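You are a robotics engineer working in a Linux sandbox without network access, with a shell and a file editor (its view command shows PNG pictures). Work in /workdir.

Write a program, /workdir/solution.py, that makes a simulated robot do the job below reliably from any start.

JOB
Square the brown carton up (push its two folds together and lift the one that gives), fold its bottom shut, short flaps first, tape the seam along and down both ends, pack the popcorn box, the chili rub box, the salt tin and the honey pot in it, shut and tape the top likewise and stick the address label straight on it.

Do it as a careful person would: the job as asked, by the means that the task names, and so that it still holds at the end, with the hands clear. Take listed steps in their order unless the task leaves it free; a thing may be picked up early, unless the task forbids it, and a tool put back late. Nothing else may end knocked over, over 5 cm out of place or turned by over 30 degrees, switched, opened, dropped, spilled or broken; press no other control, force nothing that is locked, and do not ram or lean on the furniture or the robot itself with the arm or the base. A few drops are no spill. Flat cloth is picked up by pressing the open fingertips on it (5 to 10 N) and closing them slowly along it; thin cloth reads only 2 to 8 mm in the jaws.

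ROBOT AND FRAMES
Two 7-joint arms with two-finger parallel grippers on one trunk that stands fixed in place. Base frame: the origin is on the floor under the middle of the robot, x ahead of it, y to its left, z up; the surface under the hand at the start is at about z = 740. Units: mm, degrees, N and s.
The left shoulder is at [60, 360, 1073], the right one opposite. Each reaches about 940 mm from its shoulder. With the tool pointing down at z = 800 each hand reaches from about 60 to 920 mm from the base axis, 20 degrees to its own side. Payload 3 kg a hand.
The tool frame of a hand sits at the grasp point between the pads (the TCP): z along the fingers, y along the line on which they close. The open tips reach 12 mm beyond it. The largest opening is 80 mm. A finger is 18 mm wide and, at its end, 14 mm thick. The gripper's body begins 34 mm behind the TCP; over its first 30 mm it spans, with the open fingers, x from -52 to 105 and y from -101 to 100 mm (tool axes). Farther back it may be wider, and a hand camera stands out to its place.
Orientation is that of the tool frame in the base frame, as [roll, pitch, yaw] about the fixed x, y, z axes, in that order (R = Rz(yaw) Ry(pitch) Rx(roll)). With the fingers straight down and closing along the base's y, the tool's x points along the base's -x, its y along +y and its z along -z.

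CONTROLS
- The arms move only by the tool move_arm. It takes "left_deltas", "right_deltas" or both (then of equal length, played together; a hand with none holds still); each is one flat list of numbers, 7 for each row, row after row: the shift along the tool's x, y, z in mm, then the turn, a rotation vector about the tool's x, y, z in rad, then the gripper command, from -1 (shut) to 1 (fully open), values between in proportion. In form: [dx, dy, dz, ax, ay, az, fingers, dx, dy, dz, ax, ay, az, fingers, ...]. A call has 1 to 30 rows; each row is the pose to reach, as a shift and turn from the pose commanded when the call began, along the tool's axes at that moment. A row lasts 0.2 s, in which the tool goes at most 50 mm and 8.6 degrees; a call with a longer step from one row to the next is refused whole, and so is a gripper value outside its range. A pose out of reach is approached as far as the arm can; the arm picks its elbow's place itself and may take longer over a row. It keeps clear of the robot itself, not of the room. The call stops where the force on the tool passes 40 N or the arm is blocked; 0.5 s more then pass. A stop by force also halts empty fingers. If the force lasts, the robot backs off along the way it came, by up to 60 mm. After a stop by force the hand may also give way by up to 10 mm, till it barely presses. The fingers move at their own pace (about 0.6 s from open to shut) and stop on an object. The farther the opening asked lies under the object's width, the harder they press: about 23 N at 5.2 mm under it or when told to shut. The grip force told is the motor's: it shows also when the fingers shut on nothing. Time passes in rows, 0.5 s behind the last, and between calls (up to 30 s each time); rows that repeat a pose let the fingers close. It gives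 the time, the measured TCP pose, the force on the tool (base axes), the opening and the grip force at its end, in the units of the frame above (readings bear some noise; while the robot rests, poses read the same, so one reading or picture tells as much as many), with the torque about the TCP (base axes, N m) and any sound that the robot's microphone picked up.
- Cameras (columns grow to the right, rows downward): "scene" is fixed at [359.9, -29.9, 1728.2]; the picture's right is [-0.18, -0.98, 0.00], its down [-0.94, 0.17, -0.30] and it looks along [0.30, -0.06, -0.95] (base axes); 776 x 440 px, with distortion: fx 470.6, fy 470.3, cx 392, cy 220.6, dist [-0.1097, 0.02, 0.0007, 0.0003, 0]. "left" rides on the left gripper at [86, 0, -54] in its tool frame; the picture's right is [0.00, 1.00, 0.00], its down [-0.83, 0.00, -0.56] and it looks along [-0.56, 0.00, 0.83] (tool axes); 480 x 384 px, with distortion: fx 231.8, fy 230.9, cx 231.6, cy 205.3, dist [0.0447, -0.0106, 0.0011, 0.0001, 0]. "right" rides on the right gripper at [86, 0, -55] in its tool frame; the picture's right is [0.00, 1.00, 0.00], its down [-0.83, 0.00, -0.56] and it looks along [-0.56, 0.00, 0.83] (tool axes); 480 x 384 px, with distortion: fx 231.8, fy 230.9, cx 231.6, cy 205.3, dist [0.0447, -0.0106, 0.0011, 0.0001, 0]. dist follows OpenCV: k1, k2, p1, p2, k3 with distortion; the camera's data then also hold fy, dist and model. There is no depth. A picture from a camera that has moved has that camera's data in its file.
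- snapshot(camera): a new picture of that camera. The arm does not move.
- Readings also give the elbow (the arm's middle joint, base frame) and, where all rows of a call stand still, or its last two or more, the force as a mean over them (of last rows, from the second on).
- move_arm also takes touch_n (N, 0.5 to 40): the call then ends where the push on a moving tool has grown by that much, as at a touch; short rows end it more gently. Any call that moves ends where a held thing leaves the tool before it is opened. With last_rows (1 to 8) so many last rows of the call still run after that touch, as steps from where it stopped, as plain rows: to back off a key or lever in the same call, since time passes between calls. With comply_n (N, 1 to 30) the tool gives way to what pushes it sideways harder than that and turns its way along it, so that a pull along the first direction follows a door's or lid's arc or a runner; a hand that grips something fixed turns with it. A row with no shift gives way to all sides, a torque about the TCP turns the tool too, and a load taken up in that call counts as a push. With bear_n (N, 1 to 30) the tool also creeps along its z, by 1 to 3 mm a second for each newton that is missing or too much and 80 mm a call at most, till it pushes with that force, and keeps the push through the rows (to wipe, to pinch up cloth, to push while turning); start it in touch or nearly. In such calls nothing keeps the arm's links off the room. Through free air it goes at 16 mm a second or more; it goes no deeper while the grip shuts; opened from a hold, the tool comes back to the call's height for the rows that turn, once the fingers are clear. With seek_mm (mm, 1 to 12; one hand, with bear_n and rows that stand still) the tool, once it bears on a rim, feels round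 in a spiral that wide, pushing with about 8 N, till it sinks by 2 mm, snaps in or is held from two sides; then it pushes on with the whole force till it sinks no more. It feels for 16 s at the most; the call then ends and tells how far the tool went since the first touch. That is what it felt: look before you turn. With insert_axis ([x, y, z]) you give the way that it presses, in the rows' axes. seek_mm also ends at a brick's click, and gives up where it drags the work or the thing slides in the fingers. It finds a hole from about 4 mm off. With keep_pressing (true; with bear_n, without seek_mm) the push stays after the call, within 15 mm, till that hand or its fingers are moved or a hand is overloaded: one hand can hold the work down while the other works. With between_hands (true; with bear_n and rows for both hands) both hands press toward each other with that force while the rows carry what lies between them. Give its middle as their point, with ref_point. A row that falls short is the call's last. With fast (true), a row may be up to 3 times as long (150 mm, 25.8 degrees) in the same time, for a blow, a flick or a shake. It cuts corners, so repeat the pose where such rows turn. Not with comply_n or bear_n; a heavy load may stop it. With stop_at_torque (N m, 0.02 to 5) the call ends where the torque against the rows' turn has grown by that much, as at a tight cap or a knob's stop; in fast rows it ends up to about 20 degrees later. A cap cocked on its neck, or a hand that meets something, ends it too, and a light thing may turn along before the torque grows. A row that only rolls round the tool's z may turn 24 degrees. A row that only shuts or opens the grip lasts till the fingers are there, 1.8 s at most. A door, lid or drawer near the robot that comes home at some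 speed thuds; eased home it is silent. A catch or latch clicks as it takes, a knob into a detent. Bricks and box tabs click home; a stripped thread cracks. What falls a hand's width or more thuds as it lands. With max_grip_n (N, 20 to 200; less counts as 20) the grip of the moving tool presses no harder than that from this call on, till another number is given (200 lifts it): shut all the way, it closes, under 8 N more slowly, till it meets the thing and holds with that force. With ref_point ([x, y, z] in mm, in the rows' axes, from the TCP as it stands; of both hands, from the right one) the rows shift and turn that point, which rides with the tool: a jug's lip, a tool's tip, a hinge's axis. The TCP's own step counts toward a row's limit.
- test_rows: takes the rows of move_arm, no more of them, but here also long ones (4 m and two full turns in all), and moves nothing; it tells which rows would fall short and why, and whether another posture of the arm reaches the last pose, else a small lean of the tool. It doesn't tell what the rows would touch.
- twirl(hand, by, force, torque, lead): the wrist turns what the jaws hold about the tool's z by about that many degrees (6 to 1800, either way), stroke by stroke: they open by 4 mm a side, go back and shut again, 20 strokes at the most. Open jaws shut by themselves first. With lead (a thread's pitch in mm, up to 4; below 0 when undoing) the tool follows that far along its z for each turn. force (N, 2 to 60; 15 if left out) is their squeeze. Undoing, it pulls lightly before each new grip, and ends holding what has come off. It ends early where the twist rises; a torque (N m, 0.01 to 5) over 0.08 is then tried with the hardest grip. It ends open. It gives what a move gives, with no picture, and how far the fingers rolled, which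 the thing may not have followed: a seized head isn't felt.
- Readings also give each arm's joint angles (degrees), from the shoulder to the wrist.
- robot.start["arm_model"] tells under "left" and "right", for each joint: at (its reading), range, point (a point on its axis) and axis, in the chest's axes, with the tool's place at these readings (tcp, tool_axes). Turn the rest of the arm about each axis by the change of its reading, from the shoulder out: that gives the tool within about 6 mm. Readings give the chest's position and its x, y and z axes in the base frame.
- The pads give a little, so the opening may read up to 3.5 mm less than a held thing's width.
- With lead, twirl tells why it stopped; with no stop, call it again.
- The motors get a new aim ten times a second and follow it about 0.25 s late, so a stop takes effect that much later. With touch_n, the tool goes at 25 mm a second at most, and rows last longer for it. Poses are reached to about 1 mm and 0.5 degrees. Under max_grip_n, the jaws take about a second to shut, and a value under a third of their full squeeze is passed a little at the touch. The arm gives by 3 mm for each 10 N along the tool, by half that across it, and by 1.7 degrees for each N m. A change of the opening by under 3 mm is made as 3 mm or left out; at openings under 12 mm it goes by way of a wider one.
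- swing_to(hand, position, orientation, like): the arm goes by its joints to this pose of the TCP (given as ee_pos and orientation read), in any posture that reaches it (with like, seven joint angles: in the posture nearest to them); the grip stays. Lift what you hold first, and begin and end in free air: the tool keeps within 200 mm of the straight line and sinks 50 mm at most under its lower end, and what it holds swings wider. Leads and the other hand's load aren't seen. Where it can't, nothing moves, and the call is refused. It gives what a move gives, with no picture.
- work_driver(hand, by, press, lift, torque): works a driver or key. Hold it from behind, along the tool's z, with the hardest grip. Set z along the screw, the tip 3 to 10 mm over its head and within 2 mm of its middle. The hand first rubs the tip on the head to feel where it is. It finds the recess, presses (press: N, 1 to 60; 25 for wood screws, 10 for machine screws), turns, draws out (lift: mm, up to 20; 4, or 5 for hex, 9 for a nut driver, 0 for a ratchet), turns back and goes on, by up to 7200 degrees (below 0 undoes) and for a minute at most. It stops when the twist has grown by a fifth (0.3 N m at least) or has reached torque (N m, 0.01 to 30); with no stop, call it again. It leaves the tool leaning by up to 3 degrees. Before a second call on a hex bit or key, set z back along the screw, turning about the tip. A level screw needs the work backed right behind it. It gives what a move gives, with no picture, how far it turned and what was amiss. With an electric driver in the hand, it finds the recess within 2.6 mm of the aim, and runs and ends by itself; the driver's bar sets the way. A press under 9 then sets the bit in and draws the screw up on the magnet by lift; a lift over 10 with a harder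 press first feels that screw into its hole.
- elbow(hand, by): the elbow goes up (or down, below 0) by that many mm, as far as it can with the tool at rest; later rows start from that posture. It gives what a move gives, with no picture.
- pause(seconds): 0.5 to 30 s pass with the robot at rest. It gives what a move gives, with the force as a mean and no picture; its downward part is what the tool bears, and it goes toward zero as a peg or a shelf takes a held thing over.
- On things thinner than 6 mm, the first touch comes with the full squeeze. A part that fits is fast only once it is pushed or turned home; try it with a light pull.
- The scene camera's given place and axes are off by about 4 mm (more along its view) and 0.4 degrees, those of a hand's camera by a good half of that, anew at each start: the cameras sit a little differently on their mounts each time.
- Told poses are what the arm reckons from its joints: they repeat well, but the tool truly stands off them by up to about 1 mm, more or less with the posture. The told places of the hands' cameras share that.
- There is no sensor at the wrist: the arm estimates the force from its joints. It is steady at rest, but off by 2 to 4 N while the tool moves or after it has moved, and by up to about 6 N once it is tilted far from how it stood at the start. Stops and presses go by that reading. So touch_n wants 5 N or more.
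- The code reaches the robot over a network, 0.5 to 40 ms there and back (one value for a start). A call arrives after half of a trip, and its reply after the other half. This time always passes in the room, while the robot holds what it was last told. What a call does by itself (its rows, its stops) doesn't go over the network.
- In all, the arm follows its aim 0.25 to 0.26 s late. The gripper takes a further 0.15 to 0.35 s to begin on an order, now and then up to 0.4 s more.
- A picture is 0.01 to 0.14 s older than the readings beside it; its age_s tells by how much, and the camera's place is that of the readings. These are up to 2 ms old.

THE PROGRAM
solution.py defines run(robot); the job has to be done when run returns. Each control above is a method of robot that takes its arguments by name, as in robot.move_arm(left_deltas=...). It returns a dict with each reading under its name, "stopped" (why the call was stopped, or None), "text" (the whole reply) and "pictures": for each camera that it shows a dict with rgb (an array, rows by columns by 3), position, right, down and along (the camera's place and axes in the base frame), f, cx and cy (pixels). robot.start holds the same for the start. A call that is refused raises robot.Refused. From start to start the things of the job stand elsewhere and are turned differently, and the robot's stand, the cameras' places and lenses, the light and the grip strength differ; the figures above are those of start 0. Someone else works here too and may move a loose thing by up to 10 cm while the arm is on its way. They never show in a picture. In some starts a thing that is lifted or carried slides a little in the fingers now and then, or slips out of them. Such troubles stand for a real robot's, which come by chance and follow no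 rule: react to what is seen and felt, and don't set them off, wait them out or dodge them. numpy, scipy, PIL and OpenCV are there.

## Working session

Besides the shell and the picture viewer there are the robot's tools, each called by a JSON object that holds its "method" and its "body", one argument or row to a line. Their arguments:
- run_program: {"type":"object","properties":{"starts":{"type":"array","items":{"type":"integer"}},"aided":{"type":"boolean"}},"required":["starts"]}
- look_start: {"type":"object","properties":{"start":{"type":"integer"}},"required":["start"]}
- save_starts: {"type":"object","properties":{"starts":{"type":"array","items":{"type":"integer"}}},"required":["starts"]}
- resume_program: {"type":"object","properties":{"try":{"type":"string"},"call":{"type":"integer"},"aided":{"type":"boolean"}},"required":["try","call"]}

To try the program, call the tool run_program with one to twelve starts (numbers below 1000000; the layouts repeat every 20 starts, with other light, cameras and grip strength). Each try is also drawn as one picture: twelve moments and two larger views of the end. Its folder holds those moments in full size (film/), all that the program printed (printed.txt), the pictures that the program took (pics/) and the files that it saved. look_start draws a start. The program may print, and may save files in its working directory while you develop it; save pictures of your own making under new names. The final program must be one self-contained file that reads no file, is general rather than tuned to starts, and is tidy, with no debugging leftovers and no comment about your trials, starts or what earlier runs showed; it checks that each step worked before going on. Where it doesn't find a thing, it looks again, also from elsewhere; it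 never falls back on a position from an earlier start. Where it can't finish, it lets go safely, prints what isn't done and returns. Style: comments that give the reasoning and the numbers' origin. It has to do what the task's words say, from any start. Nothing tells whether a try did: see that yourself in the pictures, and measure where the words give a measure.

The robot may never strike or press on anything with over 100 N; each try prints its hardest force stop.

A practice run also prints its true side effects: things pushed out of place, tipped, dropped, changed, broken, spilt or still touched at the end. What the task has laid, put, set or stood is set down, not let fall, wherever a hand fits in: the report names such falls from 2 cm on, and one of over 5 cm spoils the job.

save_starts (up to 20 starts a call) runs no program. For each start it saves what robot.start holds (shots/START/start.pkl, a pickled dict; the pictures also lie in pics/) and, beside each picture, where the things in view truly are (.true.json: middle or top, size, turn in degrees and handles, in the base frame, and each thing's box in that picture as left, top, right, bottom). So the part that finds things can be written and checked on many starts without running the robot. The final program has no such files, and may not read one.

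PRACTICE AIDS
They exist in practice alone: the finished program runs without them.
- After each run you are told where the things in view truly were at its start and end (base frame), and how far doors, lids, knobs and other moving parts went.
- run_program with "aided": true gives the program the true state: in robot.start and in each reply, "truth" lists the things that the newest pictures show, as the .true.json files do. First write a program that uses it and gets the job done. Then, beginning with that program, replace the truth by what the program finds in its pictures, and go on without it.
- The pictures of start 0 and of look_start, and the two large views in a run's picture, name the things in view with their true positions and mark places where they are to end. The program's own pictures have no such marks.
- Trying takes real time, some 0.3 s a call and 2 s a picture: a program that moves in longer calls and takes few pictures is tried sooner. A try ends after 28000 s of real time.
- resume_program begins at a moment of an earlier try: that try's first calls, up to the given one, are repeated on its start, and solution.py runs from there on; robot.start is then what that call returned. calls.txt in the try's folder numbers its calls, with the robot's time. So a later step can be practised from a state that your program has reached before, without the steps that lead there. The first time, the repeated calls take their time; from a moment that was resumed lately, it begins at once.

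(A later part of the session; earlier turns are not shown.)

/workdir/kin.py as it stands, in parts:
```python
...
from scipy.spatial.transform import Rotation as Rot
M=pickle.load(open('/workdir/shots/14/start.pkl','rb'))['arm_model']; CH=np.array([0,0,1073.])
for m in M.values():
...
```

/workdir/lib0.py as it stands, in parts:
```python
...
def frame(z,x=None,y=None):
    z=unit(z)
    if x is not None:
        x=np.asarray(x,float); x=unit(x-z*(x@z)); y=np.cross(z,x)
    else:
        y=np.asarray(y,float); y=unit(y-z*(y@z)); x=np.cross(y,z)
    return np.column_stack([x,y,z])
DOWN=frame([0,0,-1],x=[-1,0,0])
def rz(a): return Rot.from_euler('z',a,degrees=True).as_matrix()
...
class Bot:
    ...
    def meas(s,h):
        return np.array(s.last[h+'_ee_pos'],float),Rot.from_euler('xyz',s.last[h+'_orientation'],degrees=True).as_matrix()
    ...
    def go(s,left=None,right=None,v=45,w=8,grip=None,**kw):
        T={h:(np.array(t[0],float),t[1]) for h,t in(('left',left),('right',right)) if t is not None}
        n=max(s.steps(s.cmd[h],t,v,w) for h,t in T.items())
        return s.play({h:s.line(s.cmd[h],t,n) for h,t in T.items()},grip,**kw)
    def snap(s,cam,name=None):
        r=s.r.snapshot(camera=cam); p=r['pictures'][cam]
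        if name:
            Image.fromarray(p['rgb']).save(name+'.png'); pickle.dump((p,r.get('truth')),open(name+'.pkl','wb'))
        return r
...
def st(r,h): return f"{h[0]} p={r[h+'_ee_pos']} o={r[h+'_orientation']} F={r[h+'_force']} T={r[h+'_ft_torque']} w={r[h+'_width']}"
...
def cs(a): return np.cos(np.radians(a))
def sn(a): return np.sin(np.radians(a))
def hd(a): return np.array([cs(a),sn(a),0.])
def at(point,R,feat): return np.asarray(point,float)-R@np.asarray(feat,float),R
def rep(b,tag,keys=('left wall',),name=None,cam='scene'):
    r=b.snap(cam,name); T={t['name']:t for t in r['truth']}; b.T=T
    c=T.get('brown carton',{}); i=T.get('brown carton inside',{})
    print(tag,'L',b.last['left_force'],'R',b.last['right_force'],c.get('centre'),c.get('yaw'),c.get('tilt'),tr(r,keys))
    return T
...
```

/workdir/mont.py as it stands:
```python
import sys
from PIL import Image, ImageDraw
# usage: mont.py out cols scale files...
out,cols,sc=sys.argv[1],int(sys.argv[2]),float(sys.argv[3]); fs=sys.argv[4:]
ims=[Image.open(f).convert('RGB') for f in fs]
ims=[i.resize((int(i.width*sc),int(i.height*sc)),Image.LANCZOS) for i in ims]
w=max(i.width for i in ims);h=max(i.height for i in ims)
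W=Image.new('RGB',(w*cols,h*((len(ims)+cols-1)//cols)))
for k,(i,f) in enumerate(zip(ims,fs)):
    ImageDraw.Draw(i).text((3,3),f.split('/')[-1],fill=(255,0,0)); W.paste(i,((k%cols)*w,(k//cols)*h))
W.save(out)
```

{"method": "resume_program", "body": {
  "try": "017_start14",
  "call": 61,
  "aided": true
}}

```text
start 14: the program ran to its end; ended at 98 s after 23 calls; force stops 0; side effects: parcel gun is still touched; picture: runs/021_start14/film.png
truly, at the start (base frame, mm): brown carton middle [629.0, -185.0, 742.0], turned -90.0 degrees; popcorn box middle [700.0, 32.0, 771.0], turned -90.0 degrees; brown carton inside top [581.0, -185.0, 818.0], turned -90.0 degrees; chili rub box middle [700.0, 138.0, 768.0], turned -90.0 degrees; salt tin middle [796.0, 35.0, 772.0], turned -90.0 degrees; honey pot middle [796.0, 135.0, 775.0], turned -90.0 degrees; address label middle [537.0, 60.0, 815.0], turned -90.0 degrees; brown carton back wall middle [629.0, -335.0, 751.0], turned to 178.0 degrees (shut 90.0, open 0.0); brown carton back bottom flap middle [537.0, -335.0, 751.0], turned to 0.0 degrees (shut 90.0, open 0.0); brown carton back top flap middle [720.0, -335.0, 751.0], turned to 0.0 degrees (shut 90.0, open 0.0); brown carton front bottom flap middle [537.0, -185.0, 742.0], turned to 0.0 degrees (shut 90.0, open 0.0); label feeder middle [563.0, 60.0, 777.0], turned -90.0 degrees; brown carton left bottom flap middle [541.0, -150.0, 748.0], turned to 0.0 degrees (shut 90.0, open 0.0); brown carton left wall middle [629.0, -150.0, 748.0], turned to 2.0 degrees (shut 90.0, open 0.0); brown carton front top flap middle [720.0, -185.0, 742.0], turned to 0.0 degrees (shut 90.0, open 0.0); red tape gun middle [659.0, -559.0, 769.0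], turned 0.0 degrees
truly, at the end (base frame, mm): brown carton middle [646.0, -158.0, 742.0], turned -100.0 degrees; popcorn box middle [700.0, 32.0, 771.0], turned -90.0 degrees; brown carton inside top [600.0, -150.0, 818.0], turned -100.0 degrees; chili rub box middle [700.0, 138.0, 768.0], turned -90.0 degrees; salt tin middle [796.0, 35.0, 772.0], turned -90.0 degrees; honey pot middle [796.0, 135.0, 775.0], turned -90.0 degrees; address label middle [537.0, 60.0, 815.0], turned -90.0 degrees; brown carton back wall middle [633.0, -228.0, 878.0], turned to 118.3 degrees (shut 90.0, open 0.0); red tape gun middle [640.0, -484.0, 815.0], turned 90.0 degrees; brown carton back bottom flap middle [543.0, -211.0, 878.0], turned to 0.0 degrees (shut 90.0, open 0.0); brown carton back top flap middle [723.0, -244.0, 878.0], turned to 0.0 degrees (shut 90.0, open 0.0); brown carton left wall middle [660.0, -83.0, 811.0], turned to 61.7 degrees (shut 90.0, open 0.0); brown carton left bottom flap middle [574.0, -67.0, 811.0], turned to 0.0 degrees (shut 90.0, open 0.0); brown carton left top flap middle [746.0, -99.0, 811.0], turned to 0.0 degrees (shut 90.0, open 0.0); brown carton right bottom flap middle [534.0, -287.0, 809.0], turned to -0.0 degrees (shut 90.0, open 0.0); brown carton right top flap middle [706.0, -318.0, 809.0], turned to 0.1 degrees (shut 90.0, open 0.0)
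truly, parts that move: brown carton back wall turns from 90 (shut) to 0 (open) degrees: 178 at the start, 117.4 to 178 on the way, 118.3 at the end; brown carton back bottom flap turns from 90 (shut) to 0 (open) degrees: 0 at the start, 0 to 0 on the way, 0 at the end; brown carton back top flap turns from 90 (shut) to 0 (open) degrees: 0 at the start, 0 to 0 on the way, 0 at the end; brown carton front bottom flap turns from 90 (shut) to 0 (open) degrees: 0 at the start, 0 to 0.1 on the way, 0.1 at the end; brown carton left bottom flap turns from 90 (shut) to 0 (open) degrees: 0 at the start, 0 to 0 on the way, 0 at the end; brown carton left wall turns from 90 (shut) to 0 (open) degrees: 2 at the start, 2 to 62.6 on the way, 61.7 at the end; brown carton front top flap turns from 90 (shut) to 0 (open) degrees: 0 at the start, 0 to 0.1 on the way, 0.1 at the end; brown carton right wall turns from 90 (shut) to 0 (open) degrees: 62.6 at the start, 49.8 to 62.6 on the way, 61.7 at the end
press L [0.2, -3.0, 0.2] R [-2.2, -1.3, 0.9] [641.0, -237.0, 742.0] -90.0 0 C left wall:49.8
sq L [-1.2, -1.5, -0.2] R [-2.0, -1.4, 0.8] [641.0, -237.0, 742.0] -90.0 0 C left wall:49.8
r p=[594.9, -710.5, 847.9] o=[-180.0, -0.5, 179.9] F=[-3.2, -2.2, -3.1] T=[0.04, -0.08, -0.09] w=21.9
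r p=[558.3, -574.2, 815.3] o=[-180.0, 0.1, -90.4] F=[-1.2, -3.1, -2.9] T=[-0.08, -0.3, -0.14] w=21.9
near L [-1.1, -1.3, -0.7] R [-1.2, -3.1, -2.9] [640.0, -217.0, 742.0] -93.0 0 C left wall:61.8
r p=[557.7, -528.8, 815.2] o=[-180.0, 0.1, -90.1] F=[-1.5, -1.7, -3.8] T=[-0.19, -0.33, 0.12] w=21.9
r p=[578.0, -528.9, 814.8] o=[-180.0, 0.1, -90.1] F=[-4.2, -2.4, -2.4] T=[-0.17, -0.47, -0.07] w=21.9
r p=[597.6, -529.3, 815.1] o=[-180.0, 0.1, -90.1] F=[-2.7, -0.2, -3.8] T=[-0.59, -0.34, -0.15] w=21.9
r p=[617.7, -528.7, 815.0] o=[-180.0, 0.1, -90.1] F=[-2.1, -2.6, -2.2] T=[-0.21, -0.21, -0.06] w=21.9
r p=[638.1, -529.0, 814.5] o=[-180.0, 0.1, -90.1] F=[-2.9, -1.8, -3.6] T=[-0.41, -0.26, 0.0] w=21.9
r p=[657.5, -528.7, 814.7] o=[-180.0, 0.1, -90.1] F=[-2.2, -1.4, -4.9] T=[-0.29, -0.31, 0.03] w=21.9
[{'name': 'red tape gun', 'centre': [640.0, -484.0, 815.0], 'size': [307.0, 125.0, 58.0], 'yaw': 90.0, 'tilt': 0, 'foot_top_z': [786.0, 844.0], 'handles': [[657.0, -578.0, 815.0]]}]
```

```bash
cd /workdir; cat > solution.py <<'EOF'
import sys; sys.path.insert(0,'/workdir')
from lib0 import *
def run(robot):
    b=Bot(robot)
    G=np.array([595,-711,769.])
    RL=frame([0,-sn(35),-cs(35)],x=[0,1,0])
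    def Lp(dy,h): return at([642,-205+dy,896+h],RL,[-9,0,12])
    b.go(left=Lp(0,60),grip={'left':1}); b.go(left=Lp(0,-8),v=8); rep(b,'both')
    p,R=b.cmd['right']; b.go(right=(p+[0,0,60],R),v=10); rep(b,'left only')
    b.go(left=Lp(-15,-10),v=3); T=rep(b,'sq')
    b.go(right=(G+[0,0,200],DOWN),grip={'right':1});b.go(right=(G+[0,0,60],DOWN)); b.go(right=(G,DOWN),v=12)
    b.grip('right',-1,6); b.go(right=(G+[0,0,80],DOWN),v=20)
    print(st(b.last,'right'))
    R=rz(90)@DOWN
    yw=T['brown carton']['centre'][1]-110
    def gp(x,gap): return (np.array([x-32.5,yw-gap-12-225.5+40,815]),R)
    b.go(right=gp(590,60),v=25); print(st(b.last,'right')); rep(b,'near',name='t0')
    b.go(right=gp(590,-15),v=4,touch_n=5); print(st(b.last,'right')); r=b.snap('scene','t1'); b.snap('right','t1r')
    p0=b.cmd['right'][0]
    for k in range(1,6):
        b.go(right=(p0+[20*k,0,0],R),v=5); print(st(b.last,'right')); r=b.snap('scene',f't{k+1}')
    rep(b,'end');print([t for t in r['truth'] if 'tape' in t['name']])
EOF
```

```text
(no output)
```

{"method": "resume_program", "body": {
  "try": "016_start14",
  "call": 30,
  "aided": true
}}

```text
start 14: the program ran to its end; ended at 86 s after 28 calls; force stops 0; side effects: parcel gun is still touched; picture: runs/022_start14/film.png
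truly, at the start (base frame, mm): brown carton middle [629.0, -185.0, 742.0], turned -90.0 degrees; popcorn box middle [700.0, 32.0, 771.0], turned -90.0 degrees; brown carton inside top [581.0, -185.0, 818.0], turned -90.0 degrees; chili rub box middle [700.0, 138.0, 768.0], turned -90.0 degrees; salt tin middle [796.0, 35.0, 772.0], turned -90.0 degrees; honey pot middle [796.0, 135.0, 775.0], turned -90.0 degrees; address label middle [537.0, 60.0, 815.0], turned -90.0 degrees; brown carton back wall middle [629.0, -335.0, 751.0], turned to 178.0 degrees (shut 90.0, open 0.0); brown carton back bottom flap middle [537.0, -335.0, 751.0], turned to 0.0 degrees (shut 90.0, open 0.0); brown carton back top flap middle [720.0, -335.0, 751.0], turned to 0.0 degrees (shut 90.0, open 0.0); brown carton front bottom flap middle [537.0, -185.0, 742.0], turned to 0.0 degrees (shut 90.0, open 0.0); label feeder middle [563.0, 60.0, 777.0], turned -90.0 degrees; brown carton left bottom flap middle [541.0, -150.0, 748.0], turned to 0.0 degrees (shut 90.0, open 0.0); brown carton left wall middle [629.0, -150.0, 748.0], turned to 2.0 degrees (shut 90.0, open 0.0); brown carton front top flap middle [720.0, -185.0, 742.0], turned to 0.0 degrees (shut 90.0, open 0.0); red tape gun middle [659.0, -559.0, 769.0], turned 0.0 degrees
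truly, at the end (base frame, mm): brown carton middle [648.0, -220.0, 742.0], turned -95.0 degrees; popcorn box middle [700.0, 32.0, 771.0], turned -90.0 degrees; chili rub box middle [700.0, 138.0, 768.0], turned -90.0 degrees; salt tin middle [796.0, 35.0, 772.0], turned -90.0 degrees; honey pot middle [796.0, 135.0, 775.0], turned -90.0 degrees; address label middle [537.0, 60.0, 815.0], turned -90.0 degrees; red tape gun middle [638.0, -554.0, 816.0], turned 90.0 degrees; brown carton back wall middle [641.0, -304.0, 870.0], turned to 124.1 degrees (shut 90.0, open 0.0); brown carton left wall middle [653.0, -151.0, 807.0], turned to 55.9 degrees (shut 90.0, open 0.0); brown carton back bottom flap middle [550.0, -297.0, 870.0], turned to 0.0 degrees (shut 90.0, open 0.0); brown carton back top flap middle [732.0, -311.0, 870.0], turned to 0.0 degrees (shut 90.0, open 0.0); brown carton left bottom flap middle [566.0, -144.0, 807.0], turned to 0.0 degrees (shut 90.0, open 0.0); brown carton left top flap middle [740.0, -158.0, 807.0], turned to 0.0 degrees (shut 90.0, open 0.0); brown carton front bottom flap middle [556.0, -213.0, 742.0], turned to 0.1 degrees (shut 90.0, open 0.0); brown carton front top flap middle [739.0, -227.0, 742.0], turned to 0.2 degrees (shut 90.0, open 0.0); brown carton right bottom flap middle [548.0, -366.0, 805.0], turned to 0.5 degrees (shut 90.0, open 0.0)
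truly, parts that move: brown carton back wall turns from 90 (shut) to 0 (open) degrees: 178 at the start, 83.5 to 178 on the way, 124.1 at the end; brown carton back bottom flap turns from 90 (shut) to 0 (open) degrees: 0 at the start, 0 to 0 on the way, 0 at the end; brown carton back top flap turns from 90 (shut) to 0 (open) degrees: 0 at the start, 0 to 0 on the way, 0 at the end; brown carton front bottom flap turns from 90 (shut) to 0 (open) degrees: 0 at the start, 0 to 0.1 on the way, 0.1 at the end; brown carton left bottom flap turns from 90 (shut) to 0 (open) degrees: 0 at the start, 0 to 0 on the way, 0 at the end; brown carton left wall turns from 90 (shut) to 0 (open) degrees: 2 at the start, 2 to 96.5 on the way, 55.9 at the end; brown carton front top flap turns from 90 (shut) to 0 (open) degrees: 0 at the start, 0 to 0.2 on the way, 0.2 at the end; brown carton left top flap turns from 90 (shut) to 0 (open) degrees: 0 at the start, 0 to 0 on the way, 0 at the end
both L [-6.2, 1.8, 27.0] R [-0.9, -1.0, 11.9] [642.0, -288.0, 742.0] -90.0 0 C left wall:96.4
left only L [-5.7, 0.4, 27.2] R [-2.8, -2.1, 0.6] [642.0, -288.0, 742.0] -90.0 0 C left wall:96.1
sq L [-5.0, -2.1, 30.3] R [-2.6, -0.4, 1.3] [642.0, -288.0, 742.0] -90.0 0 C left wall:89.9
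r p=[592.5, -711.7, 843.2] o=[-179.8, -0.9, 179.8] F=[-1.2, 0.1, -4.0] T=[-0.12, 0.18, -0.19] w=21.9
r p=[555.4, -656.1, 810.0] o=[179.8, -0.2, -90.6] F=[-1.5, -2.8, -3.6] T=[-0.12, -0.28, -0.04] w=21.9
near L [-5.3, -3.1, 30.9] R [-1.5, -2.8, -3.6] [642.0, -288.0, 742.0] -90.0 0 C left wall:89.7
STOP stopped in row 16 (right hand): the force on the tool changed by as much as was asked; the commanded pose now lies on the row's line, as far along as 
r p=[555.9, -602.3, 809.1] o=[179.5, -0.2, -90.2] F=[-2.3, -1.5, -2.5] T=[-0.22, -0.33, -0.08] w=21.9
r p=[575.7, -602.1, 809.1] o=[-179.7, 0.2, -90.2] F=[-4.4, -0.5, -3.8] T=[-0.33, -0.41, -0.23] w=21.9
r p=[596.0, -602.0, 809.4] o=[-179.7, 0.2, -90.2] F=[-2.3, -2.2, -3.4] T=[-0.24, -0.41, -0.06] w=21.9
r p=[615.3, -601.9, 810.1] o=[-179.7, 0.2, -90.2] F=[-4.1, -1.9, -3.9] T=[-0.16, -0.62, 0.05] w=21.9
r p=[635.2, -601.8, 809.6] o=[-179.7, 0.2, -90.2] F=[-2.9, -0.1, -3.5] T=[-0.5, -0.4, 0.0] w=21.9
r p=[655.3, -601.3, 810.3] o=[-179.7, 0.2, -90.2] F=[-2.9, -0.8, -4.4] T=[-0.32, -0.44, -0.03] w=21.9
end L [0.2, -1.4, 0.0] R [-2.9, -0.8, -4.4] [648.0, -220.0, 742.0] -95.0 0 C left wall:55.9
[{'name': 'red tape gun', 'centre': [638.0, -554.0, 816.0], 'size': [307.0, 125.0, 58.0], 'yaw': 90.0, 'tilt': 1, 'foot_top_z': [785.0, 846.0], 'handles': [[655.0, -647.0, 815.0]]}]
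```

```bash
cd /workdir; python3 mont.py v/m1.png 2 0.9 runs/022_start14/t0.png runs/022_start14/t1.png runs/022_start14/t3.png runs/022_start14/t6.png
```

```text
(no output)
```

View /workdir/v/m1.png

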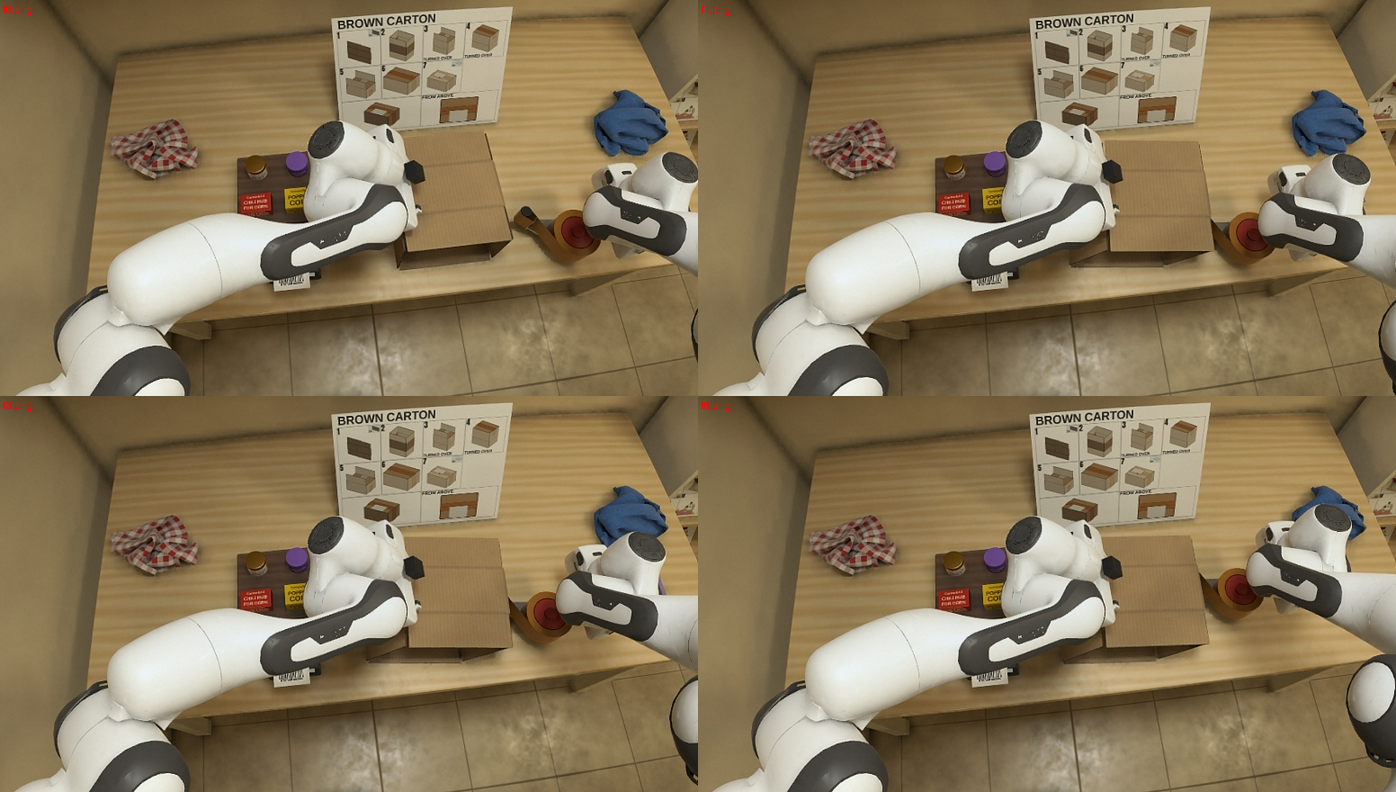

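```bash
cd /workdir
cat >> lib0.py <<'EOF'
def squeeze_pose(c,n_out,half,m,lean=40):
    """hand on wall at c+n_out*half; m = in-wall direction the tool points along"""
    R=frame(cs(lean)*m-sn(lean)*n_out,x=n_out); return at(c+n_out*half,R,[-9,0,12])
def ang(T): return {k.replace('brown carton ','').replace(' flap','').replace('bottom','b').replace('top','t'):round(v['now']) for k,v in T.items() if 'now' in v}
def q(b): return 'qL',[round(x) for x in b.last['left_joint angles']],'qR',[round(x) for x in b.last['right_joint angles']]
EOF
cat > solution.py <<'EOF'
import sys; sys.path.insert(0,'/workdir')
from lib0 import *
def run(robot):
    b=Bot(robot)
    u=hd(-90); A=np.array([642,-288,740.])-110*u
    def R2(th,du,lean=12,h=0):
        R=frame(-sn(lean)*u-cs(lean)*Z,y=-u)
        top=7+150*sn(th); low=top-80*sn(lean)
        return at(A+u*(221+150*cs(th)+du+min(10,max(0,-(top-low)*cs(th)/sn(th))))+Z*(low+h),R,[0,-40,12])
    b.go(right=R2(130,-2,12,-8),v=4); rep(b,'max')
    b.via({'right':[R2(t,0,12,h) for t,h in((125,-6),(115,-6),(105,-4),(95,0),(85,6),(75,15))]},2); b.go(right=R2(75,30,12,80)); T=rep(b,'rel')
    c=np.array(T['brown carton']['centre']); th=T['brown carton left wall']['now']
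    c=c+u*75*cs(th); c[2]=818; Y=np.array([0,1.,0])
    def P(c,half,a):
        m=np.array([sn(a),0,-cs(a)]); return dict(left=squeeze_pose(c,Y,half,m),right=squeeze_pose(c,-Y,half,m))
    b.go(**P(c+[0,0,130],160,45),grip={'left':1,'right':1}); print(q(b))
    b.go(**P(c,140,45),v=25); rep(b,'beside',name='a0')
    for half in(118,110,104):
        b.go(**P(c,half,45),v=4); rep(b,f'sq{half}')
    c1=np.array([620,-250,910.])
    b.go(**P(c+[0,0,50],104,45),v=15); rep(b,'lift',name='a1')
    ks=[P(c+[0,0,50]+(c1-c-[0,0,50])*min(1,2*t),104,45-90*t) for t in np.linspace(0,1,16)[1:]]
    b.via({h:[k[h] for k in ks] for h in('left','right')},1); T=rep(b,'turned',name='a2'); print(q(b),T['brown carton'])
    c1[2]=740+129
    b.go(**P(c1,104,-45),v=6); T=rep(b,'down'); print(T['brown carton'])
    b.go(**P(c1,140,-45),v=6); T=rep(b,'free',name='a3'); print(T['brown carton'],ang(T))
    b.go(**P(c1+[0,0,120],190,0)); T=rep(b,'free',name='a4'); print(q(b))
EOF
```

```text
(no output)
```

{"method": "resume_program", "body": {
  "try": "016_start14",
  "call": 34,
  "aided": true
}}

```text
start 14: the program ran to its end; ended at 82 s after 24 calls; force stops 0; side effects: none; picture: runs/023_start14/film.png
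truly, at the start (base frame, mm): brown carton middle [629.0, -185.0, 742.0], turned -90.0 degrees; popcorn box middle [700.0, 32.0, 771.0], turned -90.0 degrees; brown carton inside top [581.0, -185.0, 818.0], turned -90.0 degrees; chili rub box middle [700.0, 138.0, 768.0], turned -90.0 degrees; salt tin middle [796.0, 35.0, 772.0], turned -90.0 degrees; honey pot middle [796.0, 135.0, 775.0], turned -90.0 degrees; address label middle [537.0, 60.0, 815.0], turned -90.0 degrees; brown carton back wall middle [629.0, -335.0, 751.0], turned to 178.0 degrees (shut 90.0, open 0.0); brown carton back bottom flap middle [537.0, -335.0, 751.0], turned to 0.0 degrees (shut 90.0, open 0.0); brown carton back top flap middle [720.0, -335.0, 751.0], turned to 0.0 degrees (shut 90.0, open 0.0); brown carton front bottom flap middle [537.0, -185.0, 742.0], turned to 0.0 degrees (shut 90.0, open 0.0); label feeder middle [563.0, 60.0, 777.0], turned -90.0 degrees; brown carton left bottom flap middle [541.0, -150.0, 748.0], turned to 0.0 degrees (shut 90.0, open 0.0); brown carton left wall middle [629.0, -150.0, 748.0], turned to 2.0 degrees (shut 90.0, open 0.0); brown carton front top flap middle [720.0, -185.0, 742.0], turned to 0.0 degrees (shut 90.0, open 0.0); red tape gun middle [659.0, -559.0, 769.0], turned 0.0 degrees
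truly, at the end (base frame, mm): brown carton middle [624.0, -126.0, 742.0], turned -92.0 degrees; popcorn box middle [700.0, 36.0, 771.0], turned -91.0 degrees; brown carton inside top [577.0, -125.0, 818.0], turned -92.0 degrees; chili rub box middle [701.0, 142.0, 768.0], turned -91.0 degrees; salt tin middle [795.0, 38.0, 772.0], turned -91.0 degrees; honey pot middle [797.0, 138.0, 775.0], turned -91.0 degrees; address label middle [537.0, 60.0, 815.0], turned -90.0 degrees; brown carton left wall middle [626.0, -65.0, 801.0], turned to 47.9 degrees (shut 90.0, open 0.0); brown carton left bottom flap middle [538.0, -63.0, 800.0], turned to 0.4 degrees (shut 90.0, open 0.0); brown carton left top flap middle [713.0, -67.0, 801.0], turned to 0.0 degrees (shut 90.0, open 0.0); brown carton back wall middle [621.0, -226.0, 857.0], turned to 132.1 degrees (shut 90.0, open 0.0); brown carton back bottom flap middle [530.0, -224.0, 857.0], turned to 0.0 degrees (shut 90.0, open 0.0); label feeder middle [563.0, 60.0, 777.0], turned -90.0 degrees; brown carton back top flap middle [713.0, -229.0, 857.0], turned to 0.1 degrees (shut 90.0, open 0.0); brown carton right wall middle [620.0, -288.0, 798.0], turned to 47.9 degrees (shut 90.0, open 0.0); brown carton right top flap middle [707.0, -290.0, 798.0], turned to -0.0 degrees (shut 90.0, open 0.0)
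truly, parts that move: brown carton back wall turns from 90 (shut) to 0 (open) degrees: 178 at the start, 45.7 to 178 on the way, 132.1 at the end; brown carton back bottom flap turns from 90 (shut) to 0 (open) degrees: 0 at the start, 0 to 0 on the way, 0 at the end; brown carton back top flap turns from 90 (shut) to 0 (open) degrees: 0 at the start, 0 to 0.1 on the way, 0.1 at the end; brown carton front bottom flap turns from 90 (shut) to 0 (open) degrees: 0 at the start, 0 to 0.1 on the way, 0.1 at the end; brown carton left bottom flap turns from 90 (shut) to 0 (open) degrees: 0 at the start, 0 to 0.4 on the way, 0.4 at the end; brown carton left wall turns from 90 (shut) to 0 (open) degrees: 2 at the start, 2 to 134.3 on the way, 47.9 at the end; brown carton front top flap turns from 90 (shut) to 0 (open) degrees: 0 at the start, 0 to 0.2 on the way, 0.2 at the end; brown carton right wall turns from 90 (shut) to 0 (open) degrees: 130.4 at the start, 32.9 to 134.3 on the way, 47.9 at the end
max L [0.4, -1.7, 0.2] R [-2.1, 0.2, 3.5] [642.0, -287.0, 742.0] -90.0 0 C left wall:134.3
rel L [1.1, -1.7, -0.4] R [-2.9, -1.3, 1.8] [642.0, -290.0, 742.0] -90.0 0 C left wall:78.1
('qL', [19, 41, 22, 109, -9, -23, -68], 'qR', [-42, 17, 20, 124, 75, 51, -188])
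beside L [1.5, 0.2, -1.0] R [0.9, -0.5, -0.8] [642.0, -290.0, 742.0] -90.0 0 C left wall:78.1
sq118 L [0.3, 1.2, -1.6] R [1.1, -1.2, 1.4] [642.0, -295.0, 742.0] -90.0 0 C left wall:82.3
sq110 L [0.7, 6.9, -1.2] R [1.7, -6.6, -1.7] [639.0, -303.0, 742.0] -88.0 0 C left wall:87.8
sq104 L [0.7, 14.7, 0.4] R [3.4, -13.1, 0.8] [639.0, -304.0, 755.0] -88.0 7 C left wall:80.7
lift L [0.9, 1.4, -1.4] R [0.7, -3.3, 0.5] [639.0, -302.0, 781.0] -88.0 21 C left wall:66.5
turned L [1.0, -1.9, 0.4] R [-1.8, -1.6, 1.2] [626.0, -160.0, 742.0] -93.0 0 C left wall:54.2
('qL', [1, 67, 49, 66, 13, 70, -48], 'qR', [-21, 42, 10, 85, 26, 100, -90]) {'name': 'brown carton', 'centre': [626.0, -160.0, 742.0], 'size': [220.0, 106.0, 4.0], 'yaw': -93.0, 'tilt': 0, 'foot_top_z': [740.0, 743.0]}
down L [1.3, -2.7, 0.6] R [-3.3, -4.0, 2.1] [624.0, -125.0, 742.0] -91.0 0 C left wall:32.9
{'name': 'brown carton', 'centre': [624.0, -125.0, 742.0], 'size': [220.0, 106.0, 4.0], 'yaw': -91.0, 'tilt': 0, 'foot_top_z': [740.0, 744.0]}
free L [-0.3, -2.6, -0.2] R [-2.1, -2.4, -0.3] [624.0, -126.0, 742.0] -92.0 0 C left wall:41.6
{'name': 'brown carton', 'centre': [624.0, -126.0, 742.0], 'size': [220.0, 106.0, 4.0], 'yaw': -92.0, 'tilt': 0, 'foot_top_z': [740.0, 743.0]} {'left wall': 42, 'left b': 0, 'left t': 0, 'right wall': 42, 'back wall': 138, 'right t': 0, 'front b': 0, 'front t': 0, 'right b': 0, 'back b': 0}
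free L [0.7, -2.6, 0.0] R [-1.5, -1.0, 1.3] [624.0, -126.0, 742.0] -92.0 0 C left wall:47.9
('qL', [-20, 37, 58, 110, 9, 29, -71], 'qR', [-32, 17, 12, 111, 36, 72, -127])
```

```bash
cd /workdir; python3 mont.py v/m1.png 2 0.9 runs/023_start14/a0.png runs/023_start14/a1.png runs/023_start14/a2.png runs/023_start14/a3.png; sed -n 35,58p runs/023_start14/calls.txt | tr '\n' ';'
```

```text
35 56.8 s move_arm;36 56.8 s snapshot;37 59.8 s move_arm;38 60.7 s move_arm;39 60.7 s snapshot;40 65.0 s move_arm;41 66.8 s move_arm;42 66.8 s snapshot;43 68.9 s move_arm;44 68.9 s snapshot;45 69.9 s move_arm;46 69.9 s snapshot;47 70.9 s move_arm;48 70.9 s snapshot;49 72.2 s move_arm;50 72.3 s snapshot;51 76.0 s move_arm;52 76.0 s snapshot;53 78.2 s move_arm;54 78.2 s snapshot;55 80.2 s move_arm;56 80.2 s snapshot;57 82.3 s move_arm;58 82.3 s snapshot;
```

View /workdir/v/m1.png

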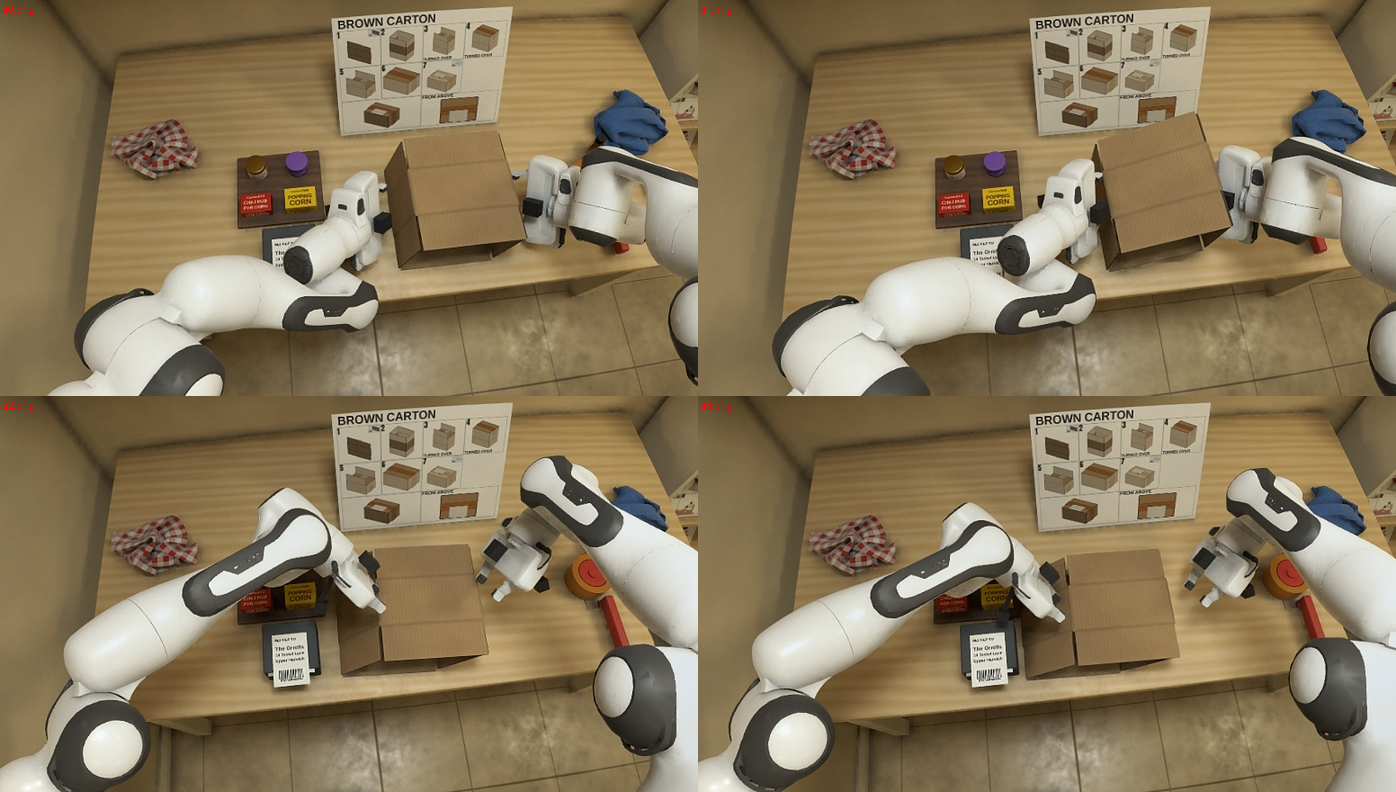

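```bash
cd /workdir; cat > solution.py <<'EOF'
import sys; sys.path.insert(0,'/workdir')
from lib0 import *
def run(robot):
    b=Bot(robot)
    u=hd(-90); T=rep(b,'rel')
    c=np.array(T['brown carton']['centre']); th=T['brown carton left wall']['now']
    c=c+u*75*cs(th); c[2]=820; Y=np.array([0,1.,0])
    def P(c,half,a):
        m=np.array([sn(a),0,-cs(a)]); return dict(left=squeeze_pose(c,Y,half,m,52),right=squeeze_pose(c,-Y,half,m,52))
    b.go(**P(c+[0,0,130],160,20),grip={'left':1,'right':1}); print(q(b))
    b.go(**P(c,140,35),v=25); rep(b,'beside',name='a0'); print(q(b))
    for half in(118,114,111,109,107):
        b.go(**P(c,half,35),v=4); rep(b,f'sq{half}'); print('   ',b.last['left_ft_torque'],b.last['right_ft_torque'])
    robot.pause(seconds=5); rep(b,'5s')
    b.go(**P(c+[0,0,20],107,35),v=5); rep(b,'lift',name='a1')
    robot.pause(seconds=5); rep(b,'5s')
    b.go(**P(c+[0,0,50],107,35),v=5); rep(b,'lift',name='a1')
    c1=np.array([600,-280,910.])
    ks=[P(c+[0,0,50]+(c1-c-[0,0,50])*min(1,2*t),107,35-90*t) for t in np.linspace(0,1,21)[1:]]
    b.via({h:[k[h] for k in ks] for h in('left','right')},1); T=rep(b,'turned',name='a2'); print(q(b),T['brown carton'])
    c1[2]=740+131
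    b.go(**P(c1,107,-55),v=6); T=rep(b,'down'); print(T['brown carton'])
    b.go(**P(c1,140,-55),v=6); T=rep(b,'free',name='a3'); print(T['brown carton'],ang(T))
    b.go(**P(c1+[0,0,120],190,0)); T=rep(b,'free',name='a4'); print(q(b))
EOF
```

```text
(no output)
```

{"method": "resume_program", "body": {
  "try": "023_start14",
  "call": 39,
  "aided": true
}}

```text
start 14: the program ran to its end; ended at 98 s after 30 calls; force stops 0; side effects: none; picture: runs/024_start14/film.png
truly, at the start (base frame, mm): brown carton middle [629.0, -185.0, 742.0], turned -90.0 degrees; popcorn box middle [700.0, 32.0, 771.0], turned -90.0 degrees; brown carton inside top [581.0, -185.0, 818.0], turned -90.0 degrees; chili rub box middle [700.0, 138.0, 768.0], turned -90.0 degrees; salt tin middle [796.0, 35.0, 772.0], turned -90.0 degrees; honey pot middle [796.0, 135.0, 775.0], turned -90.0 degrees; address label middle [537.0, 60.0, 815.0], turned -90.0 degrees; brown carton back wall middle [629.0, -335.0, 751.0], turned to 178.0 degrees (shut 90.0, open 0.0); brown carton back bottom flap middle [537.0, -335.0, 751.0], turned to 0.0 degrees (shut 90.0, open 0.0); brown carton back top flap middle [720.0, -335.0, 751.0], turned to 0.0 degrees (shut 90.0, open 0.0); brown carton front bottom flap middle [537.0, -185.0, 742.0], turned to 0.0 degrees (shut 90.0, open 0.0); label feeder middle [563.0, 60.0, 777.0], turned -90.0 degrees; brown carton left bottom flap middle [541.0, -150.0, 748.0], turned to 0.0 degrees (shut 90.0, open 0.0); brown carton left wall middle [629.0, -150.0, 748.0], turned to 2.0 degrees (shut 90.0, open 0.0); brown carton front top flap middle [720.0, -185.0, 742.0], turned to 0.0 degrees (shut 90.0, open 0.0); red tape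 gun middle [659.0, -559.0, 769.0], turned 0.0 degrees
truly, at the end (base frame, mm): brown carton middle [610.0, -149.0, 742.0], turned -98.0 degrees; popcorn box middle [700.0, 32.0, 771.0], turned -90.0 degrees; brown carton inside top [564.0, -142.0, 818.0], turned -98.0 degrees; salt tin middle [796.0, 35.0, 772.0], turned -90.0 degrees; honey pot middle [796.0, 135.0, 775.0], turned -90.0 degrees; address label middle [537.0, 60.0, 815.0], turned -90.0 degrees; brown carton left wall middle [619.0, -89.0, 800.0], turned to 47.6 degrees (shut 90.0, open 0.0); brown carton left bottom flap middle [533.0, -76.0, 800.0], turned to 0.0 degrees (shut 90.0, open 0.0); brown carton back wall middle [596.0, -249.0, 856.0], turned to 132.4 degrees (shut 90.0, open 0.0); brown carton left top flap middle [706.0, -101.0, 800.0], turned to 0.0 degrees (shut 90.0, open 0.0); brown carton back bottom flap middle [505.0, -236.0, 856.0], turned to 0.0 degrees (shut 90.0, open 0.0); brown carton back top flap middle [686.0, -262.0, 856.0], turned to 0.0 degrees (shut 90.0, open 0.0); label feeder middle [563.0, 60.0, 777.0], turned -90.0 degrees; brown carton right wall middle [587.0, -309.0, 798.0], turned to 47.6 degrees (shut 90.0, open 0.0); brown carton right top flap middle [673.0, -322.0, 798.0], turned to -0.0 degrees (shut 90.0, open 0.0); brown carton front bottom flap middle [520.0, -136.0, 742.0], turned to 0.0 degrees (shut 90.0, open 0.0)
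truly, parts that move: brown carton back wall turns from 90 (shut) to 0 (open) degrees: 178 at the start, 45.7 to 178 on the way, 132.4 at the end; brown carton back bottom flap turns from 90 (shut) to 0 (open) degrees: 0 at the start, 0 to 0 on the way, 0 at the end; brown carton back top flap turns from 90 (shut) to 0 (open) degrees: 0 at the start, 0 to 0 on the way, 0 at the end; brown carton front bottom flap turns from 90 (shut) to 0 (open) degrees: 0 at the start, 0 to 0.1 on the way, 0 at the end; brown carton left bottom flap turns from 90 (shut) to 0 (open) degrees: 0 at the start, 0 to 0 on the way, 0 at the end; brown carton left wall turns from 90 (shut) to 0 (open) degrees: 2 at the start, 2 to 134.3 on the way, 47.6 at the end; brown carton front top flap turns from 90 (shut) to 0 (open) degrees: 0 at the start, 0 to 0.1 on the way, 0.1 at the end; brown carton right wall turns from 90 (shut) to 0 (open) degrees: 130.4 at the start, 30.4 to 134.3 on the way, 47.6 at the end
7, -0.4] R [-2.3, -0.4, 1.4] [642.0, -290.0, 742.0] -90.0 0 C left wall:78.1
('qL', [-10, 54, 58, 104, 11, 2, -93], 'qR', [-41, 25, 17, 111, 51, 68, -154])
beside L [1.5, -0.4, -0.7] R [0.6, -0.6, -1.6] [642.0, -290.0, 742.0] -90.0 0 C left wall:78.1
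('qL', [-3, 75, 54, 97, -4, -18, -104], 'qR', [-43, 39, 21, 114, 64, 54, -184])
sq118 L [0.1, 2.1, -1.2] R [0.7, -1.7, -0.2] [642.0, -290.0, 742.0] -90.0 0 C left wall:79.1
    [0.13, 0.08, 0.1] [-0.25, 0.06, -0.28]
sq114 L [0.5, 0.2, -1.4] R [1.9, -0.8, -0.4] [633.0, -296.0, 742.0] -85.0 0 C left wall:83.2
    [-0.01, -0.11, 0.09] [-0.29, 0.28, -0.2]
sq111 L [0.0, 3.0, -1.2] R [1.3, -2.8, 0.1] [633.0, -299.0, 750.0] -86.0 4 C left wall:80.1
    [-0.06, -0.02, 0.15] [-0.4, 0.18, -0.31]
sq109 L [-0.1, 1.0, -0.8] R [2.3, -1.5, -2.0] [637.0, -296.0, 761.0] -83.0 10 C left wall:69.9
    [0.05, 0.05, 0.12] [-0.15, 0.15, -0.31]
sq107 L [0.1, 0.8, -0.6] R [2.3, -1.3, -0.7] [638.0, -295.0, 765.0] -82.0 12 C left wall:66.3
    [0.09, 0.15, 0.29] [-0.23, 0.15, -0.32]
5s L [0.1, 0.8, -0.6] R [2.3, -1.3, -0.7] [639.0, -295.0, 766.0] -82.0 13 C left wall:65.5
lift L [0.1, 0.1, -1.1] R [0.2, -0.3, -1.5] [638.0, -290.0, 765.0] -81.0 12 C left wall:65.5
5s L [0.1, 0.1, -1.1] R [0.2, -0.3, -1.5] [639.0, -290.0, 765.0] -81.0 12 C left wall:65.5
lift L [1.6, -0.1, -0.1] R [1.7, -2.8, -1.8] [637.0, -284.0, 766.0] -82.0 13 C left wall:65.6
turned L [1.8, -3.5, -0.7] R [-1.8, -1.0, -0.2] [611.0, -180.0, 742.0] -100.0 0 C left wall:48.6
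('qL', [-1, 66, 50, 76, 29, 60, -51], 'qR', [-29, 46, 12, 86, 32, 106, -84]) {'name': 'brown carton', 'centre': [611.0, -180.0, 742.0], 'size': [220.0, 106.0, 4.0], 'yaw': -100.0, 'tilt': 0, 'foot_top_z': [740.0, 743.0]}
down L [2.5, -2.5, -1.7] R [-2.0, -0.9, 0.8] [610.0, -149.0, 743.0] -98.0 1 C left wall:30.4
{'name': 'brown carton', 'centre': [610.0, -149.0, 743.0], 'size': [220.0, 106.0, 4.0], 'yaw': -98.0, 'tilt': 1, 'foot_top_z': [740.0, 746.0]}
free L [1.3, -2.9, -1.4] R [-1.5, -0.9, -0.2] [610.0, -149.0, 742.0] -98.0 0 C left wall:38.9
{'name': 'brown carton', 'centre': [610.0, -149.0, 742.0], 'size': [220.0, 106.0, 4.0], 'yaw': -98.0, 'tilt': 0, 'foot_top_z': [740.0, 743.0]} {'left wall': 39, 'left b': 0, 'left t': 0, 'back wall': 141, 'right wall': 39, 'right t': 0, 'front b': 0, 'back b': 0, 'front t': 0, 'back t': 0}
free L [0.3, -2.3, -1.0] R [-0.1, 0.6, -1.8] [610.0, -149.0, 742.0] -98.0 0 C left wall:47.6
('qL', [-22, 42, 64, 113, 26, 21, -88], 'qR', [-42, 21, 16, 108, 40, 82, -132])
```

```bash
cd /workdir; ls runs/024_start14/pics | head -30 | tr '\n' ' '; python3 - <<'EOF'
from PIL import Image
import glob
fs=sorted(glob.glob('/workdir/runs/024_start14/pics/*scene.png'))
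W=Image.new('RGB',(1500,1200))
for k,f in enumerate([fs[i] for i in(2,3,4,6,8,10)]):
    W.paste(Image.open(f).crop((370,110,670,350)).resize((500,400),Image.LANCZOS),((k%3)*500,(k//3)*400))
W.crop((0,0,1500,800)).save('/workdir/v/m1.png')
EOF
```

```text
055_scene.json 055_scene.png 056_scene.json 056_scene.png 060_scene.json 060_scene.png 062_scene.json 062_scene.png 064_scene.json 064_scene.png 066_scene.json 066_scene.png 068_scene.json 068_scene.png 070_scene.json 070_scene.png 073_scene.json 073_scene.png 075_scene.json 075_scene.png 078_scene.json 078_scene.png 080_scene.json 080_scene.png 082_scene.json 082_scene.png 084_scene.json 084_scene.png 086_scene.json 086_scene.png 
```

View /workdir/v/m1.png

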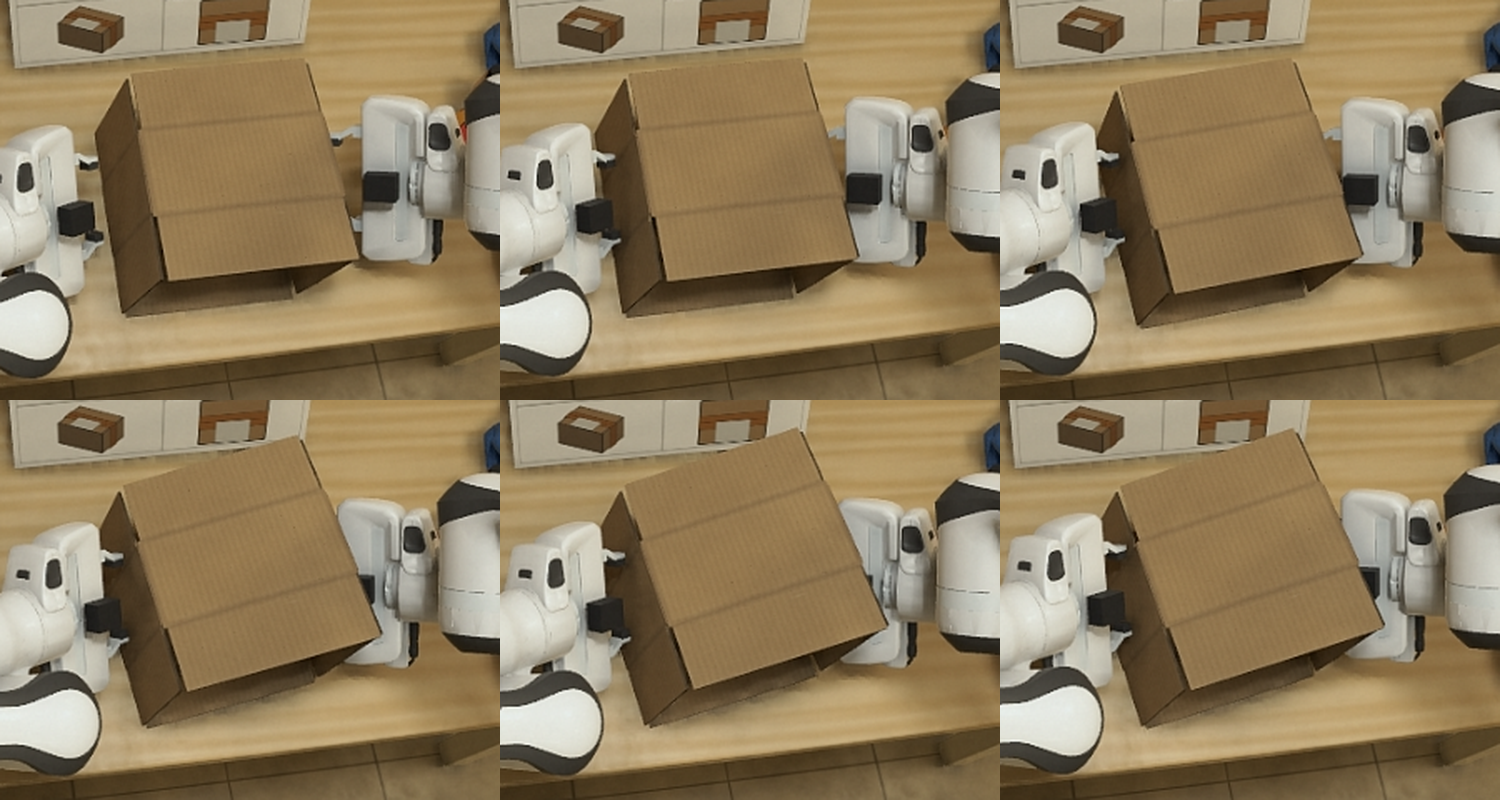

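```bash
cd /workdir; cat > solution.py <<'EOF'
import sys; sys.path.insert(0,'/workdir')
from lib0 import *
def run(robot):
    b=Bot(robot)
    X=np.array([1.,0,0]);Y=np.array([0,1.,0])
    RL=rz(-90)@DOWN
    b.go(left=([620,-185,850],RL),right=([640,-450,850],DOWN),grip={'left':1,'right':1})
    b.go(left=([620,-185,772],RL),v=20); b.go(left=([620,-185,745],RL),v=2,touch_n=25); print(st(b.last,'left'))
    def test(name,R,pt,g,feat):
        b.go(right=at(pt+Z*60,R,feat),grip={'right':g}); b.go(right=at(pt+Z*10,R,feat),v=20)
        f0=np.array(b.last['right_force'])
        b.go(right=at(pt-Z*15,R,feat),v=2,touch_n=10); p=b.cmd['right'][0]
        out=[np.round(np.array(b.last['right_force'])-f0,1).tolist(),round((b.meas('right')[0]+R@feat)[2],1)]
        for d in(-20,0):
            b.go(right=(p+Y*d,R),v=4); out.append(np.round(np.array(b.last['right_force'])-f0,1).tolist())
        print(name,out); b.go(right=at(pt+Z*60,R,feat))
    pt=np.array([640,-440,752.])
    test('flat open',DOWN,pt,1,np.array([0,0,12.]))
    test('flat shut',DOWN,pt,-1,np.array([0,0,12.]))
    for l in(10,45): test(f'xedge{l}',frame([sn(l),0,-cs(l)],x=[-1,0,-1]) if l<20 else frame([sn(l),0,-cs(l)],x=[1,0,1]) if 0 else frame([-sn(l),0,-cs(l)],x=[-1,0,0]),pt,1,np.array([9 if l<20 else -9,0,12.]))
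    test('yedge20',frame([0,sn(20),-cs(20)],x=[-1,0,0]),pt,-1,np.array([0,-14,12.]))
    test('table flat',DOWN,np.array([760,-600,740.]),1,np.array([0,0,12.]))
    rep(b,'end')
EOF
```

```text
(no output)
```

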